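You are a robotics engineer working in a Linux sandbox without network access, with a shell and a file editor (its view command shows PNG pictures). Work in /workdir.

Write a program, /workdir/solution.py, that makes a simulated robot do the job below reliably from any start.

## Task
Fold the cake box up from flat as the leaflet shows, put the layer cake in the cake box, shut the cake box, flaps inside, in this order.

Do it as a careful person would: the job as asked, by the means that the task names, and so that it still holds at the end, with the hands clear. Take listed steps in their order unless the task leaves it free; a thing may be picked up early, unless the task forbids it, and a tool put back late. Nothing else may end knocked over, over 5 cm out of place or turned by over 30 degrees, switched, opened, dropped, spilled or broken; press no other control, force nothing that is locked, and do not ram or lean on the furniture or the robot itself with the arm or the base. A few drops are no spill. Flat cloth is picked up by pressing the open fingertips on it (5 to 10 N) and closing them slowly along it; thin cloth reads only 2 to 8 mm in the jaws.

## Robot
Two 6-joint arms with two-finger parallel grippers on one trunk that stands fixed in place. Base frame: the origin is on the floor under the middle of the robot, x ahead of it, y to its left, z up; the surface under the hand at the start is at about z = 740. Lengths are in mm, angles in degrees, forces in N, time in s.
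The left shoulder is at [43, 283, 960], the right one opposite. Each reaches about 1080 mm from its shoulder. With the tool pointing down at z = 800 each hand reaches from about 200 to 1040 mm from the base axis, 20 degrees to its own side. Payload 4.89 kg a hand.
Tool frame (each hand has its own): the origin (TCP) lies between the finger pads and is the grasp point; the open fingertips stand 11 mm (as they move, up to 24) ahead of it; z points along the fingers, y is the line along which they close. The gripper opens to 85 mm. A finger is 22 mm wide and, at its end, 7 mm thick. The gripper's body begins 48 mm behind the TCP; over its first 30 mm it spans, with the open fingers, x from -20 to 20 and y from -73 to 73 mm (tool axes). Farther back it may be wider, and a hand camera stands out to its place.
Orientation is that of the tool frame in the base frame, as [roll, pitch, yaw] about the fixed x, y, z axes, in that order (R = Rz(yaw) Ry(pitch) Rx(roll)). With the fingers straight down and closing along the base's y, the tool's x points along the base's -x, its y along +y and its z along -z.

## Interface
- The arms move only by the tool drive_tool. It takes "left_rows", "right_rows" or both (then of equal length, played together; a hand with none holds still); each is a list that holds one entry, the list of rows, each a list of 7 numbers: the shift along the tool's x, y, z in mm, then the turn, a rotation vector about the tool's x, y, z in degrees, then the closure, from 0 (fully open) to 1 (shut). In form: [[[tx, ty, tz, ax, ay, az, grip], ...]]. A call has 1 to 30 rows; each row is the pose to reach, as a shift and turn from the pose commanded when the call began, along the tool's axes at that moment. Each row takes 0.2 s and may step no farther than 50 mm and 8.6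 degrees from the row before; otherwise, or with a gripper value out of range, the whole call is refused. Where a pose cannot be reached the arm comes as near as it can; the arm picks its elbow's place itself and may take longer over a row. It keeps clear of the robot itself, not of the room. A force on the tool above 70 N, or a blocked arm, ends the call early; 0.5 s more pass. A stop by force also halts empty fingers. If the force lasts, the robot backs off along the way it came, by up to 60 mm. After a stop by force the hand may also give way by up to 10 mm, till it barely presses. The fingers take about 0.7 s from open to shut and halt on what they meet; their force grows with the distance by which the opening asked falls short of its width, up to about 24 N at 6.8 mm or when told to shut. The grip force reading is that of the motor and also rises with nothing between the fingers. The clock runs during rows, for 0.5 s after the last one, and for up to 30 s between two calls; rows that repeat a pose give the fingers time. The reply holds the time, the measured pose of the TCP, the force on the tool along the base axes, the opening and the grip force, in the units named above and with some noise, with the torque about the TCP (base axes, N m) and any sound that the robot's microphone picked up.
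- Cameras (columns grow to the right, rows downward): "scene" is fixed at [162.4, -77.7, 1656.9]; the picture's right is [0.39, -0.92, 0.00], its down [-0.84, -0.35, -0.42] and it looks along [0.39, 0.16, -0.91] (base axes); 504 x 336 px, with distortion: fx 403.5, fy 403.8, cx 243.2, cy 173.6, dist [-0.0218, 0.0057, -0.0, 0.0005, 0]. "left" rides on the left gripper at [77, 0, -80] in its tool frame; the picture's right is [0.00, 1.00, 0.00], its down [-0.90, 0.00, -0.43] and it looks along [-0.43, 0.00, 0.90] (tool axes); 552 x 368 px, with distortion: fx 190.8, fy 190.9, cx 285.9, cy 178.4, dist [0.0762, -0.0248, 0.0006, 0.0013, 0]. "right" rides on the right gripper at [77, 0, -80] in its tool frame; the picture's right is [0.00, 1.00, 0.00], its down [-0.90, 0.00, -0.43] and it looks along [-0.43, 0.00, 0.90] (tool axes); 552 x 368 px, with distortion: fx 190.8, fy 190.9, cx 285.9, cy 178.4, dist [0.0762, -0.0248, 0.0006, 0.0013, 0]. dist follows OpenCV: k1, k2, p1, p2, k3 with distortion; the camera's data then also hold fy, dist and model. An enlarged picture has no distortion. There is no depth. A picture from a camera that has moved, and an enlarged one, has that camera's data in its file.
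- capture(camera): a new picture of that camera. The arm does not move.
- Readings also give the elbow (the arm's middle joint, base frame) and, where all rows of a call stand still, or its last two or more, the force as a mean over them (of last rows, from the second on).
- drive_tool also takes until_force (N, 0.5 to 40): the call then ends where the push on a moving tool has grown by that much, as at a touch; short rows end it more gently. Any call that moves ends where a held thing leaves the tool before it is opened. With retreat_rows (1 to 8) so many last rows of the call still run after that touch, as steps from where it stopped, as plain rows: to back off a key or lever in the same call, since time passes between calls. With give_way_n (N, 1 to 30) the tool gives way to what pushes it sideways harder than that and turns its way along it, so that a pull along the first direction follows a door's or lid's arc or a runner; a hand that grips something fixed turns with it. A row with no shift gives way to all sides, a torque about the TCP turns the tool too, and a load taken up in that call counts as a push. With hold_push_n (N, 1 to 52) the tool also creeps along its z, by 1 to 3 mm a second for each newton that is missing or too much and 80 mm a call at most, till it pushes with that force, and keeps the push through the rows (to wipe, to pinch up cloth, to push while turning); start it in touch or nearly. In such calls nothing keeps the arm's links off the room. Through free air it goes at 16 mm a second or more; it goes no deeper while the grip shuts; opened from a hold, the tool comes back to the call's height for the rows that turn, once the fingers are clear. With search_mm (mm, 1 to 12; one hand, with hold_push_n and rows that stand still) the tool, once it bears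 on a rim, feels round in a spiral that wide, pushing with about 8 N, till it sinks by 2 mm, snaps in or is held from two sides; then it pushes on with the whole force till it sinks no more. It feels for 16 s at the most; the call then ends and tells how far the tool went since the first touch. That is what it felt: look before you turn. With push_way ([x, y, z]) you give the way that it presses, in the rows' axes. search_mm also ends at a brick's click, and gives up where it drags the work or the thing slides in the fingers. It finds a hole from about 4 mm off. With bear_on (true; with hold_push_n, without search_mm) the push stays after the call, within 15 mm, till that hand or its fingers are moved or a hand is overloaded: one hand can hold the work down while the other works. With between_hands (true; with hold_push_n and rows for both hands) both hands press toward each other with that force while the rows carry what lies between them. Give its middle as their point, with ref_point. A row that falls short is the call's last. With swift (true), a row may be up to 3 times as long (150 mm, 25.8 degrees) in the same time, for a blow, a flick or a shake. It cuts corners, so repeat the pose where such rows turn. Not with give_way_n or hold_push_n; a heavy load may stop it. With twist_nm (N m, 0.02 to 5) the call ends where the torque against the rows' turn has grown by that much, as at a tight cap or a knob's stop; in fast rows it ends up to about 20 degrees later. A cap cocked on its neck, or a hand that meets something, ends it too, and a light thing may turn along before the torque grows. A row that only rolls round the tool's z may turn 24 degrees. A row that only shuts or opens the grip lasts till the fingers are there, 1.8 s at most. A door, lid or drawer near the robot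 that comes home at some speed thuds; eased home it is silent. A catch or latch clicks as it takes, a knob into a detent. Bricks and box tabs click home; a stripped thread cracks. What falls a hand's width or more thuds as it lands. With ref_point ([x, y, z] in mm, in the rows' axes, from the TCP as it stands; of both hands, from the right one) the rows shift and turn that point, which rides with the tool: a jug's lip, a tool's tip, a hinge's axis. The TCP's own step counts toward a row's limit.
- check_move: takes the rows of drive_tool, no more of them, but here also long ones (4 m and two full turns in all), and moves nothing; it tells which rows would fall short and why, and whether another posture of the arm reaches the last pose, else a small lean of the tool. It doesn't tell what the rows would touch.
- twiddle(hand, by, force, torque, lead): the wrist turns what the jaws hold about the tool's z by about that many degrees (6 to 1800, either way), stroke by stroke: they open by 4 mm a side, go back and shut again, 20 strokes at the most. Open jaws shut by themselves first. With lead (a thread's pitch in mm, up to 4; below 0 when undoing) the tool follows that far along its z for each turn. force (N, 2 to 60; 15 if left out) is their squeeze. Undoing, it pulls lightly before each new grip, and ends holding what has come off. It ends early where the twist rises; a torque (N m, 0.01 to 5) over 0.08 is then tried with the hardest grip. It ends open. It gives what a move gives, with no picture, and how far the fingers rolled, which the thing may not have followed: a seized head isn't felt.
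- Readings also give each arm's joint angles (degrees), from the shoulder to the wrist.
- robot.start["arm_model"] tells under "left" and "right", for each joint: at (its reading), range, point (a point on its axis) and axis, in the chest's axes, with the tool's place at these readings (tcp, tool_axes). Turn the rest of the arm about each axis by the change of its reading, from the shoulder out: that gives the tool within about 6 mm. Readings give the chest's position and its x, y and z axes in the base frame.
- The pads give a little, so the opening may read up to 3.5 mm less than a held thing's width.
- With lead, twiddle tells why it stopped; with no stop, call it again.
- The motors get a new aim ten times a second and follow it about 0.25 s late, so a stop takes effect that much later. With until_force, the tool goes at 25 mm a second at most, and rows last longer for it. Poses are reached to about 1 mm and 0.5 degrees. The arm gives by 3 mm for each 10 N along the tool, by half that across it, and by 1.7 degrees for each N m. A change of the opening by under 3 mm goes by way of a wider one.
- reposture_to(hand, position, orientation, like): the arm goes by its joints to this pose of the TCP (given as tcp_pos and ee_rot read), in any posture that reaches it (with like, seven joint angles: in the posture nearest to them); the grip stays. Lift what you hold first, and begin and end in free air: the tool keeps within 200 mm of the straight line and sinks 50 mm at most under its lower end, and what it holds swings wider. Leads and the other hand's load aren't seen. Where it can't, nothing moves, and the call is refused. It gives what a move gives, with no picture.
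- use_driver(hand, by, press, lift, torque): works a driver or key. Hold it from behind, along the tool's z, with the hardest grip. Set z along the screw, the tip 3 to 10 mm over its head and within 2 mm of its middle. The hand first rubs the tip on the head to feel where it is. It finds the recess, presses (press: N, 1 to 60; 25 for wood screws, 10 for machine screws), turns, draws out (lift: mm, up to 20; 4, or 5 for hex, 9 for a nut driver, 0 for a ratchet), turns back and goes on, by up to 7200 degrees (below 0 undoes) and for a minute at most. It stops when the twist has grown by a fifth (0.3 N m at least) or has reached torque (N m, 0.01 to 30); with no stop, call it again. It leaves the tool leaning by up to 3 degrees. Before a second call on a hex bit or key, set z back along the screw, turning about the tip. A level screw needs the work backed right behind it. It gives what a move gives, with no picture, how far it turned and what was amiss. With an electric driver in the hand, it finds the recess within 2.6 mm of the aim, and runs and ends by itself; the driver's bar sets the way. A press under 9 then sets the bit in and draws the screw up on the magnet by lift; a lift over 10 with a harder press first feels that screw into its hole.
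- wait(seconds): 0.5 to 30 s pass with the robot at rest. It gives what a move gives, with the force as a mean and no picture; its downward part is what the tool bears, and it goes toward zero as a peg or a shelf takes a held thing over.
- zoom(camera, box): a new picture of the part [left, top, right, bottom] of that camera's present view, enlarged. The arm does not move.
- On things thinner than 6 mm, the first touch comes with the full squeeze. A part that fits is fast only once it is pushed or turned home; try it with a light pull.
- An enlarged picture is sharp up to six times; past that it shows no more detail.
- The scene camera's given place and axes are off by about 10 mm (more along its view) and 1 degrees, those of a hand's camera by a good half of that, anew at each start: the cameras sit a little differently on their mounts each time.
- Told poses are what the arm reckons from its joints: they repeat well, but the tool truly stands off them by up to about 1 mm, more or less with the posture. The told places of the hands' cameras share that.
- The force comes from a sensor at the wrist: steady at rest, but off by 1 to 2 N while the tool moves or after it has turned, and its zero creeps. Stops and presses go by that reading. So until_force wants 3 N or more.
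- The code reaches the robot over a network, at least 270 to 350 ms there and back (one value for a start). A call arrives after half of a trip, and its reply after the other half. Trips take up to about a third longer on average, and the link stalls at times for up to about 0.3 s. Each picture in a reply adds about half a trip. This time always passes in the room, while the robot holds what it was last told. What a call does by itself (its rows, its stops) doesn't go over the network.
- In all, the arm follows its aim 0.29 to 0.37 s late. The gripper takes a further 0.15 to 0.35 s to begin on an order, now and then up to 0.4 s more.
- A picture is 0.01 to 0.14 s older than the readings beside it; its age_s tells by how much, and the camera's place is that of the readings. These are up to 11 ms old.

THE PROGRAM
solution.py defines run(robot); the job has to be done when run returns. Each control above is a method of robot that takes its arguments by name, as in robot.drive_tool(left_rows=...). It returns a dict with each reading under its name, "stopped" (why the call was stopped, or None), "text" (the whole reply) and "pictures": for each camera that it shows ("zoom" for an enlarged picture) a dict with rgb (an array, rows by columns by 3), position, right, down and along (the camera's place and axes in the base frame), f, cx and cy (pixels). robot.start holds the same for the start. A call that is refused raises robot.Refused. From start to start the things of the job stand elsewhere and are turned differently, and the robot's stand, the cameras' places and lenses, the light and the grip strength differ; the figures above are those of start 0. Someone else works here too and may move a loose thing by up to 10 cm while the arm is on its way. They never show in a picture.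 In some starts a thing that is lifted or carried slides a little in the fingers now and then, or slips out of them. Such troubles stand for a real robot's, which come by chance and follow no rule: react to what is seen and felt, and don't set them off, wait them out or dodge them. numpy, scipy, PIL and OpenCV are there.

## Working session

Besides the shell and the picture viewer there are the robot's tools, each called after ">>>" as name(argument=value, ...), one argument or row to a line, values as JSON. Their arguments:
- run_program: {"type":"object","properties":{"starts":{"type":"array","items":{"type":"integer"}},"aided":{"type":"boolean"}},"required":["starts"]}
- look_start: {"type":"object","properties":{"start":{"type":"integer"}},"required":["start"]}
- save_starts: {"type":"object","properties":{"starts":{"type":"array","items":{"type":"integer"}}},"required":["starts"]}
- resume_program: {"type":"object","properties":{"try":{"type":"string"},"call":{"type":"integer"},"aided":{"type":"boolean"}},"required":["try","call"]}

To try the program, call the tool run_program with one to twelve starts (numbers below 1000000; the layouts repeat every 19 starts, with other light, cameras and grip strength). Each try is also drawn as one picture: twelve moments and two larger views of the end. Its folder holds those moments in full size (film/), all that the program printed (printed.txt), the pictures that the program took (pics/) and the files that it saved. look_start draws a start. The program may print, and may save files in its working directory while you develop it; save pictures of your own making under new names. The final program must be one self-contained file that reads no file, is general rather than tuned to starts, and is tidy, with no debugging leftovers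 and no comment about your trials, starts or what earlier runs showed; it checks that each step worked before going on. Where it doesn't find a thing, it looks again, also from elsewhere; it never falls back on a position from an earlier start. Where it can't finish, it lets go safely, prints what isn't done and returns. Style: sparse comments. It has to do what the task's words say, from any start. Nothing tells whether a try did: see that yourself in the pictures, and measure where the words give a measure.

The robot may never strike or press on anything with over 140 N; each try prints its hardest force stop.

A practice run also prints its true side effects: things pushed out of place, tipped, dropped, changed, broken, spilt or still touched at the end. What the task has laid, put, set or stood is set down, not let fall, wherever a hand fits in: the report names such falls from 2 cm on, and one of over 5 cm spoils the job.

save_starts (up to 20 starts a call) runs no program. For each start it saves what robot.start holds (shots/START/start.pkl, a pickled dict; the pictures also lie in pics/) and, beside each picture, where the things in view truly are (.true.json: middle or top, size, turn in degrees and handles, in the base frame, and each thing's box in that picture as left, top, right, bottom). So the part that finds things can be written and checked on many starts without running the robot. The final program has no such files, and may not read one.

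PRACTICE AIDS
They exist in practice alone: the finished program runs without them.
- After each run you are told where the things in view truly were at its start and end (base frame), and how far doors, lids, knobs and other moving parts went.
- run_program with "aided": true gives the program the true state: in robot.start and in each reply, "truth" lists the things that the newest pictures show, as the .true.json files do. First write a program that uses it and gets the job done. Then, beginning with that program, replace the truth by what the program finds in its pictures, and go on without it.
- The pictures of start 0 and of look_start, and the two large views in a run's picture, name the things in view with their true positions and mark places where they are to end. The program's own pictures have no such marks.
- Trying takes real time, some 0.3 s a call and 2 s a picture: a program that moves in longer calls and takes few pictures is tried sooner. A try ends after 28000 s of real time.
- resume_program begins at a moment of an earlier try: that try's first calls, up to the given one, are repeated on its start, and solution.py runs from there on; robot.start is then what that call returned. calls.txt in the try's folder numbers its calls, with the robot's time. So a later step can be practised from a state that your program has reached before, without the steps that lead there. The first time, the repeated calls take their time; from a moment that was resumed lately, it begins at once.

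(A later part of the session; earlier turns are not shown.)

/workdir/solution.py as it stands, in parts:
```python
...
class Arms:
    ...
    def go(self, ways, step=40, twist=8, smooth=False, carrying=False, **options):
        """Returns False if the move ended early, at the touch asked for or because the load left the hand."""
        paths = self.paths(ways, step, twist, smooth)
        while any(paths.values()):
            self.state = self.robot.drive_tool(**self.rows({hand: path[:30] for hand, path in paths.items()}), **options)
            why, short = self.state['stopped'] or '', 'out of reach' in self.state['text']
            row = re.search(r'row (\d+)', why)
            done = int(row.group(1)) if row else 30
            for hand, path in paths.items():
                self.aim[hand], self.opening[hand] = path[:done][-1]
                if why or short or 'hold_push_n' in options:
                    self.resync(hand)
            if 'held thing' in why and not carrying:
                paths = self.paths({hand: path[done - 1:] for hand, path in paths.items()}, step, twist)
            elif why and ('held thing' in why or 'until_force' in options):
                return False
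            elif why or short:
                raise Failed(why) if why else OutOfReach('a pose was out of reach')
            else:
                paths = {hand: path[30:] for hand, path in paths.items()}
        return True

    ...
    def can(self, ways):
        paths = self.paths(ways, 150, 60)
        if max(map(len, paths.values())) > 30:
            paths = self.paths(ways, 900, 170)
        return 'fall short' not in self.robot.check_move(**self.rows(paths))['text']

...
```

View /tmp/cake.png

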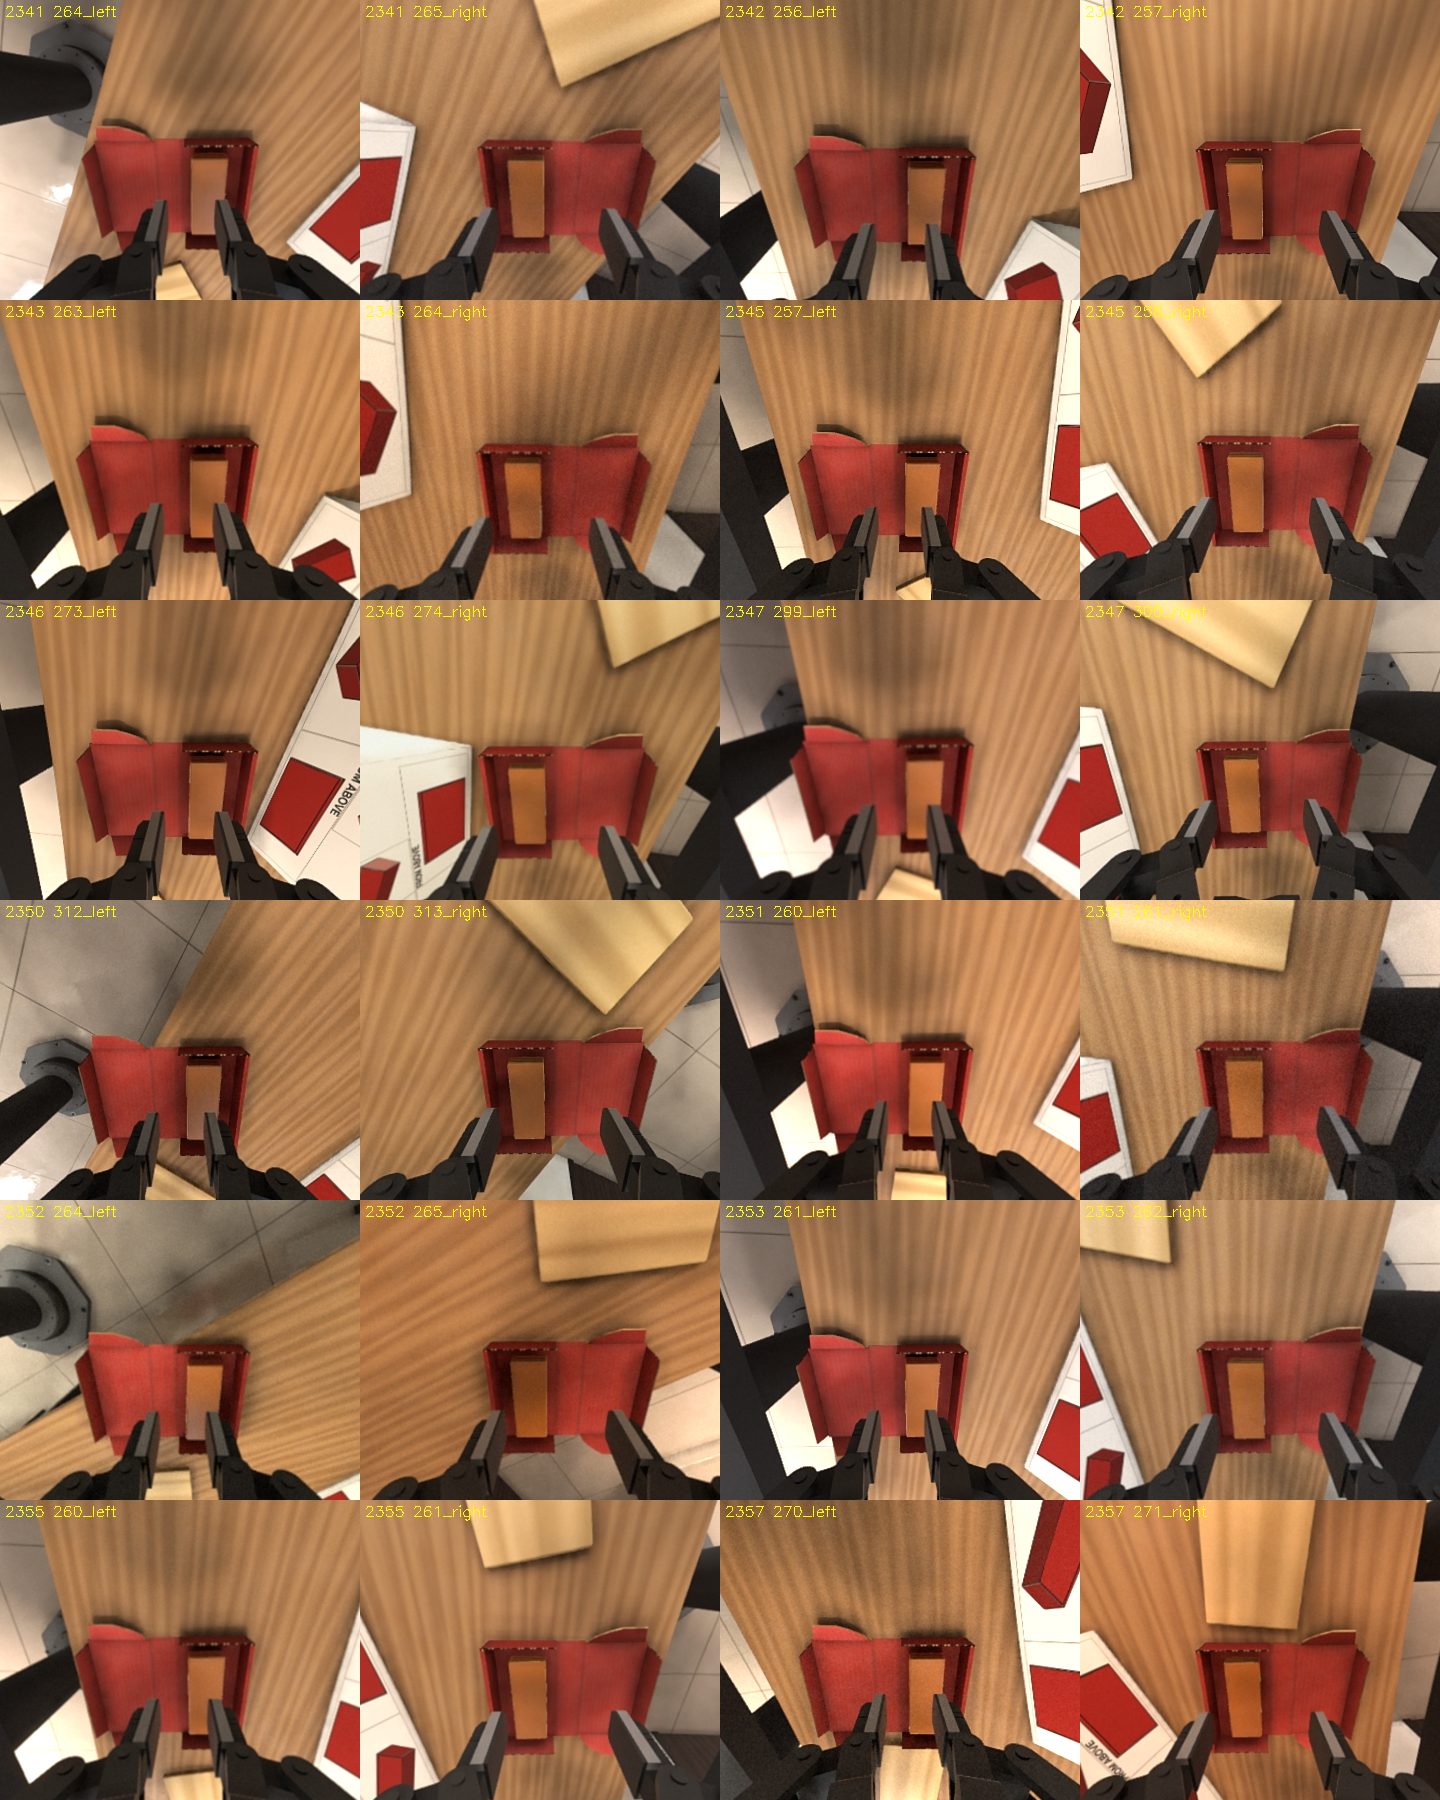

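```bash
cd /workdir && for s in 2341 2346 2347 2350 2357; do echo "== $s"; awk '{print $4}' runs/085_start$s/calls.txt | sed 's/capture/C/;s/drive_tool/d/;s/check_move/k/;s/reposture_to/R/;s/wait/w/' | tr -d '\n' | sed 's/C\+/ & /g' | fold -w 200; echo; done; head -3 runs/085_start2347/calls.txt; grep -n "print(" solution.py
```

```text
== 2341
d CC d CC d CC kkd CC dddddddddddd CC kkd C ddddd CC kd CC ddddddddddd CC kd CC ddddddd CC kd CC ddddddd CC kd CC dddddddddddd CC kd CC dddkd CC ddddddddd CC kd CC dddkd CC dddddddddddddddddddddd CC k
d CC ddddddddddd CC kd CC dddddddddd CC kd CC ddddddddddddd CC d C d C d C dd C d C dddd CC kd CC ddddddddddddd CC kd CC dddddddd CC kd CC dddddddwdddddd CC d
== 2346
d CC d CC d CC kkd CC ddddddddddd CC kkd C dddddd CC kd CC ddddddddddd CC kd CC ddddddd CC kd CC ddddddd CC kd CC dddddddddddd CC kd CC dddkd CC ddddddddd CC kd CC dddkd CC ddddddddddddddddddd CC kkd 
C ddddd CC kd CC ddddddddddd CC kd CC dddddddddd CC kd CC dddddddddddddd CC d C d C d C dd C d C dddd CC kd CC ddddddddddddd CC kd CC dddddddd CC kd CC dddddddwddddd CC d
== 2347
d CC d CC d CC kkd CC dddddddddddd CC kkd C dddddd CC kd CC dddddddddd CC kd CC ddddddd CC kd CC ddddddd CC kd CC ddddddddddd CC kd CC dddkd CC ddddddddddd CC kd CC dddkd CC dddddddddddddddddd CC kd C
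C dddkd CC dddddddddddddddddddd CC kd CC ddddddddd CC kd CC ddddddddddd CC kd CC dddddddddddddddd CC d C d C d C dd C dd C dddd CC kd CC ddddddddddddd CC kd CC dddddddd CC kd CC dddddddwddddd CC d
== 2350
d CC d CC d CC kkd CC dddddddddd CC kkdd C dddddd CC kd CC ddddddddddd CC kd CC ddddddd CC kd CC ddddddd CC kd CC ddddddddddd CC kd CC dddkd CC ddddddddd CC kd CC dddkd CC dddddddddddddddddddd CC kd C
C dddkd CC ddddddddddddddddddddd CC kkd C ddddd CC kd CC dddddddddddd CC kd CC dddddddddd CC kd CC dddddddddddddd CC d C d C d C dd C d C dddd CC kd CC ddddddddddddd CC kd CC dddddddd CC kd CC ddddddd
wdddddd CC d
== 2357
d CC d CC d CC kkd CC dddddddddd CC kkd C dddddd CC kd CC dddddddddd CC kd CC ddddddd CC kd CC ddddddd CC kd CC ddddddddddd CC kd CC dddkd CC ddddddddd CC kd CC dddkd CC dddddddddddddddddddd CC kkd C 
ddddd CC kd CC ddddddddddd CC kd CC dddddddddd CC kd CC ddddddddddddd CC d C d C d C dd C d C dddd CC kd CC ddddddddddd CC kd CC dddddddd CC kd CC dddddddwdddddd CC d
1 2.6 s drive_tool
2 3.0 s capture
3 3.5 s capture
1299:                print(f'{what}: {trouble}')
1357:        print('The box is folded up and shut, with the cake in it.')
1359:        print(f'Not done: {job.doing} and what comes after it ({trouble}).')
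```

```bash
cd /workdir && cat > /tmp/m3.py <<'E'
import glob,cv2,numpy as np,os
for s in (2347,2350):
    ps=[p for p in sorted(glob.glob(f'runs/085_start{s}/pics/*_right.png'))]
    t=[]
    for p in ps:
        im=cv2.resize(cv2.imread(p),(240,160),interpolation=cv2.INTER_AREA)
        g=np.clip(110/max(im.mean(),1),1,3)
        im=np.clip(im*g,0,255).astype(np.uint8)
        cv2.putText(im,os.path.basename(p)[:3],(4,16),0,.5,(0,255,255),1)
        t.append(im)
    while len(t)%7: t.append(np.zeros_like(t[0]))
    cv2.imwrite(f'/tmp/seq{s}.png',np.vstack([np.hstack(t[i:i+7]) for i in range(0,len(t),7)]))
E
python3 /tmp/m3.py
```

```text
(no output)
```

```bash
cd /workdir && sed -n 1255,1361p solution.py; grep -n "    def " solution.py | sed -n 1,200p | tail -50
```

```text
            self.go('right', [edge(88, slack)] * 3)
        self.robot.wait(seconds=25)  # lets the creases set
        self.go('right', [edge(88, 2), edge(88, 16)], step=5)
        self.go('left', [shifted(lid_stop(15)[0], [0, -4, 0])], step=5)
        self.press_lid()
        self.angles.update(back=90, lid=90, flap=89)

    def press_lid(self):
        """Presses the front of the lid down flush with the walls."""
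        self.go('left', [lid_stop(35), lid_finger(20), *[lid_finger(10)] * 3], step=10)
        self.arms.settle('left')
        self.go('left', [*[lid_finger(0)] * 4, lid_finger(12)], step=4)

    def lid_slope(self):
        return 180 - self.angle('back') - self.angle('lid')

    def tucked(self):
        flap_tip = apply(folded(np.eye(4), self.angles)['flap'], [0, 217.6, 0])
        return self.lid_slope() < 30 and min(map(self.angle, WINGS)) > 75 and flap_tip[1] > -49

    def shut_box(self):
        lid = ['back', 'lid', 'flap', *WINGS]
        self.raise_flaps()
        self.achieve('creasing the lid', lambda: self.angle('back') > 12 and self.angle('lid') > 16, self.crease_lid, lid[:2], LID_STAGE)
        self.achieve('raising the back wall', self.above('back', 33), self.stand_back, lid[:2])
        self.achieve('tucking the flaps in', self.tucked, self.tuck_lid, lid)
        self.achieve('pushing the lid home', lambda: self.tucked() and self.angle('back') > 81 and self.lid_slope() < 6, self.push_home, lid)

    # The order of the work

    def above(self, name, angle):
        return lambda: self.angle(name) > angle

    def achieve(self, what, done, action, creases=(), stage=None):
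        """Acts and looks till the step is seen to be done."""
        self.doing = what
        for _ in range(5):
            if done():
                return
            try:
                if stage and self.room.lack(self.B, stage)[0] > max(self.lack, 0) + 5:
                    self.settle_at(stage)
                action()
            except Failed as trouble:
                print(f'{what}: {trouble}')
                if stage and isinstance(trouble, OutOfReach):
                    self.room.refused.append(self.B)
                    self.lack = 0
                self.let_go()
            self.look(creases)
        if not done():
            raise Failed('it did not work in five attempts')

    def settle_at(self, stage):
        goal, least = self.best_place(stage)
        for attempt in range(4):
            self.slide(goal)
            self.look()
            lack = self.room.lack(self.B, stage)[0]
            arrived = np.abs(self.place - goal)[:2].max() < 6 and abs(wrap(self.place - goal)[2]) < 3
            if arrived or attempt and lack < max(least, 0) + 3:
                self.lack = max(least, lack)
                return
        raise Failed('the box did not get to where both hands reach it')

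    def let_go(self):
        """Opens the fingers a little, where they are."""
        for hand in HANDS:
            self.arms.resync(hand)
        with suppress(Failed):
            self.arms.go({hand: [(self.arms.aim[hand], min(self.arms.width(hand) + 8, 85))] for hand in HANDS})

    def withdraw(self):
        with suppress(Failed):
            self.arms.go({hand: self.arms.route(hand, self.arms.aim[hand], self.arms.opening[hand], HIGH)[:2] for hand in HANDS})

    def fold_box(self):
        self.achieve('folding up a side', lambda: max(map(self.angle, SIDES)) > 60, self.first_side, SIDES)
        for k in (1, -1):
            self.achieve('folding up the sides', self.above(('side', k), 60), lambda: self.fold_side(k, HAND[k]), [('side', k)], WALL_STAGE)
        for k in (1, -1):
            self.achieve('folding the ears in', self.above(('ear', k), 55), lambda: self.fold_ear(k), [('ear', k)], WALL_STAGE)
        self.achieve('creasing the inner wall', self.above('inner', 50), self.hook_inner, ['inner'], WALL_STAGE)
        self.achieve('raising the front wall', self.above('front', 22), self.raise_front, ['front'], WALL_STAGE)
        self.achieve('locking the front wall', self.above('front', 80), self.lock_front, ['front'], WALL_STAGE)
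        self.locked = True
        self.angles.update(LOCKED)
        self.raise_flaps()

    def raise_flaps(self):
        for k in (1, -1):
            self.achieve("creasing the lid's wings", self.above(('wing', k), 33), lambda: self.crease_wing(k), [('wing', k)], LID_STAGE)
        self.achieve("creasing the lid's flap", self.above('flap', 65), self.crease_flap, ['flap'], LID_STAGE)


def run(robot):
    job = Job(robot)
    try:
        job.survey()
        job.fold_box()
        job.achieve('putting the cake in', job.cake_is_in, job.put_cake, stage=LID_STAGE)
        job.shut_box()
        print('The box is folded up and shut, with the cake in it.')
    except (Failed, robot.Refused) as trouble:
        print(f'Not done: {job.doing} and what comes after it ({trouble}).')
        job.let_go()
    job.withdraw()
900:    def look(self, changed=()):
923:    def glance(self, *hands):
933:    def __init__(self, robot):
937:    def placed(self, way):
940:    def go(self, hand, way, **options):
943:    def routes(self, targets):
946:    def push(self, hand):
950:    def take_up(self, hand, start, hold, width=0, hover=65):
960:    def tip_height(self, hand):
963:    def feel_edge(self, hand, finger, reach):
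975:    def catch(self, hand, finger, reach, force, z):
989:    def lift_panel(self, hand, name, finger, hold, reach, force, top, back):
999:    def stroke(self, hand, finger, reach, off, d, z, top, back):
1001:        def arc(a):
1012:    def fold_side(self, k, hand, y=0, swing=0):
1016:    def first_side(self):
1027:    def best_place(self, stage):
1034:    def slide(self, goal):
1054:    def fold_ear(self, k):
1061:    def hook_inner(self):
1065:    def raise_front(self):
1074:    def square_sides(self):
1083:    def roll_inner(self):
1094:    def lock_front(self):
1116:    def crease_wing(self, k):
1120:    def crease_flap(self):
1126:    def sight_cake(self):
1144:    def in_box(self, cake, leeway):
1148:    def cake_is_in(self):
1152:    def put_cake(self):
1164:    def carry_cake(self, grip, rise):
1176:    def set_cake_down(self):
1186:    def crease_lid(self):
1194:        def arc(a):
1198:        def over(lid):
1208:    def stand_back(self):
1217:    def guide(self, way, step):
1220:    def tuck_lid(self):
1240:    def push_home(self):
1262:    def press_lid(self):
1268:    def lid_slope(self):
1271:    def tucked(self):
1275:    def shut_box(self):
1285:    def above(self, name, angle):
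1288:    def achieve(self, what, done, action, creases=(), stage=None):
1308:    def settle_at(self, stage):
1320:    def let_go(self):
1327:    def withdraw(self):
1331:    def fold_box(self):
1344:    def raise_flaps(self):
```

View /tmp/seq2347.png

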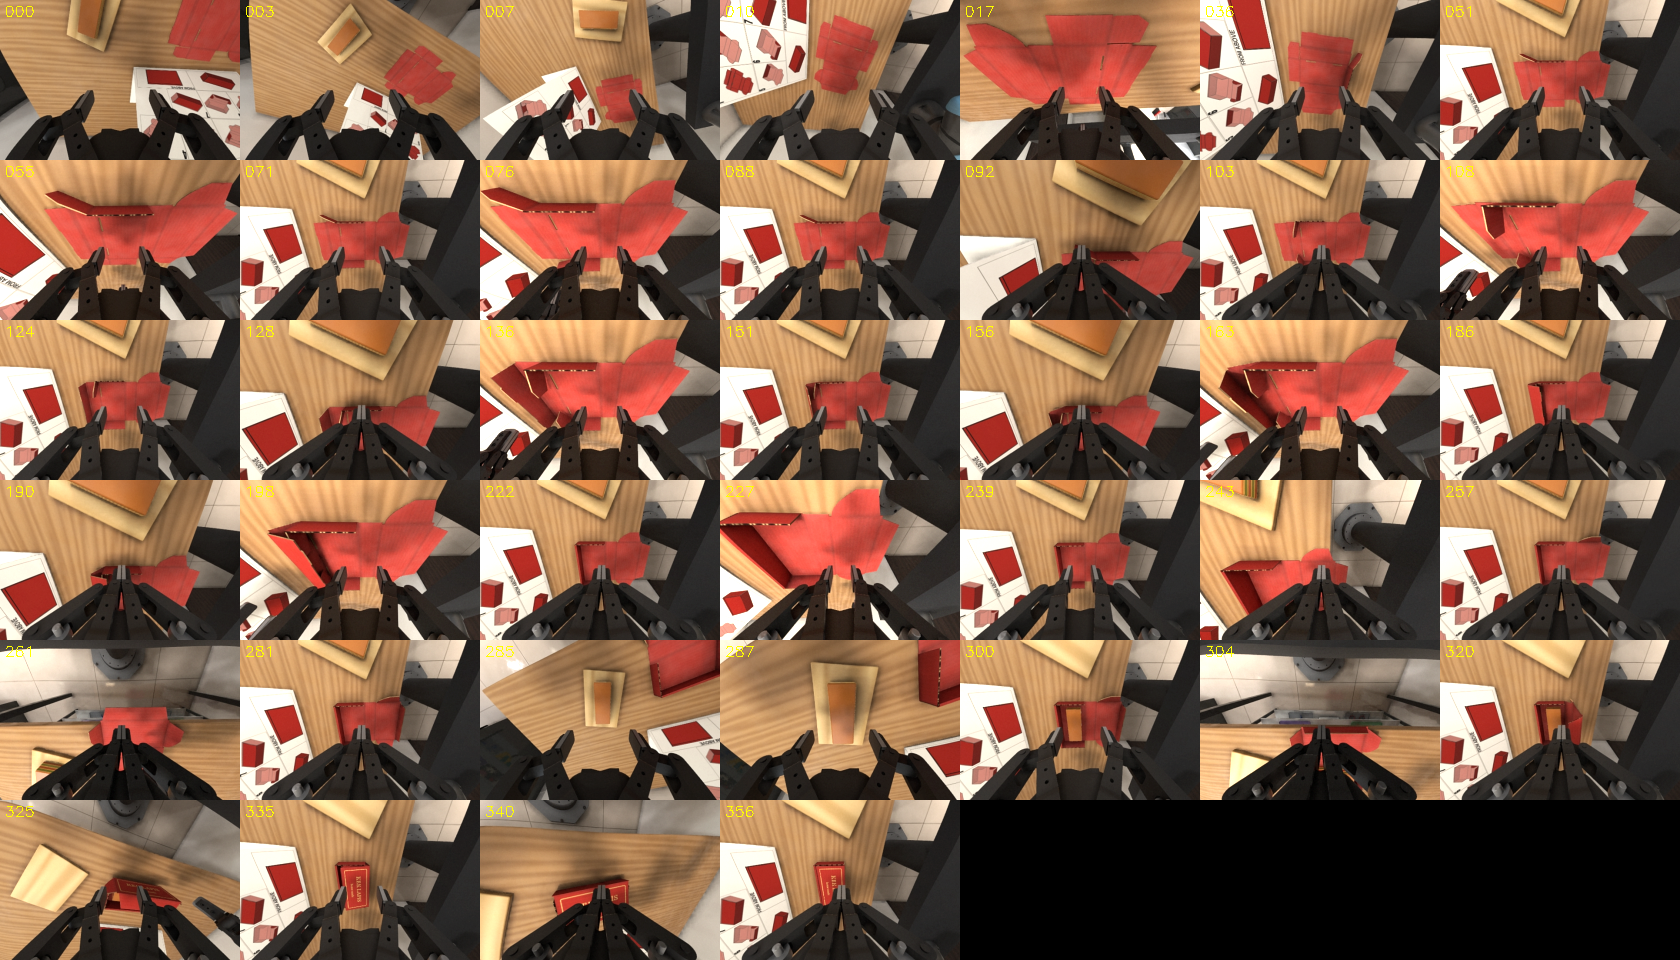

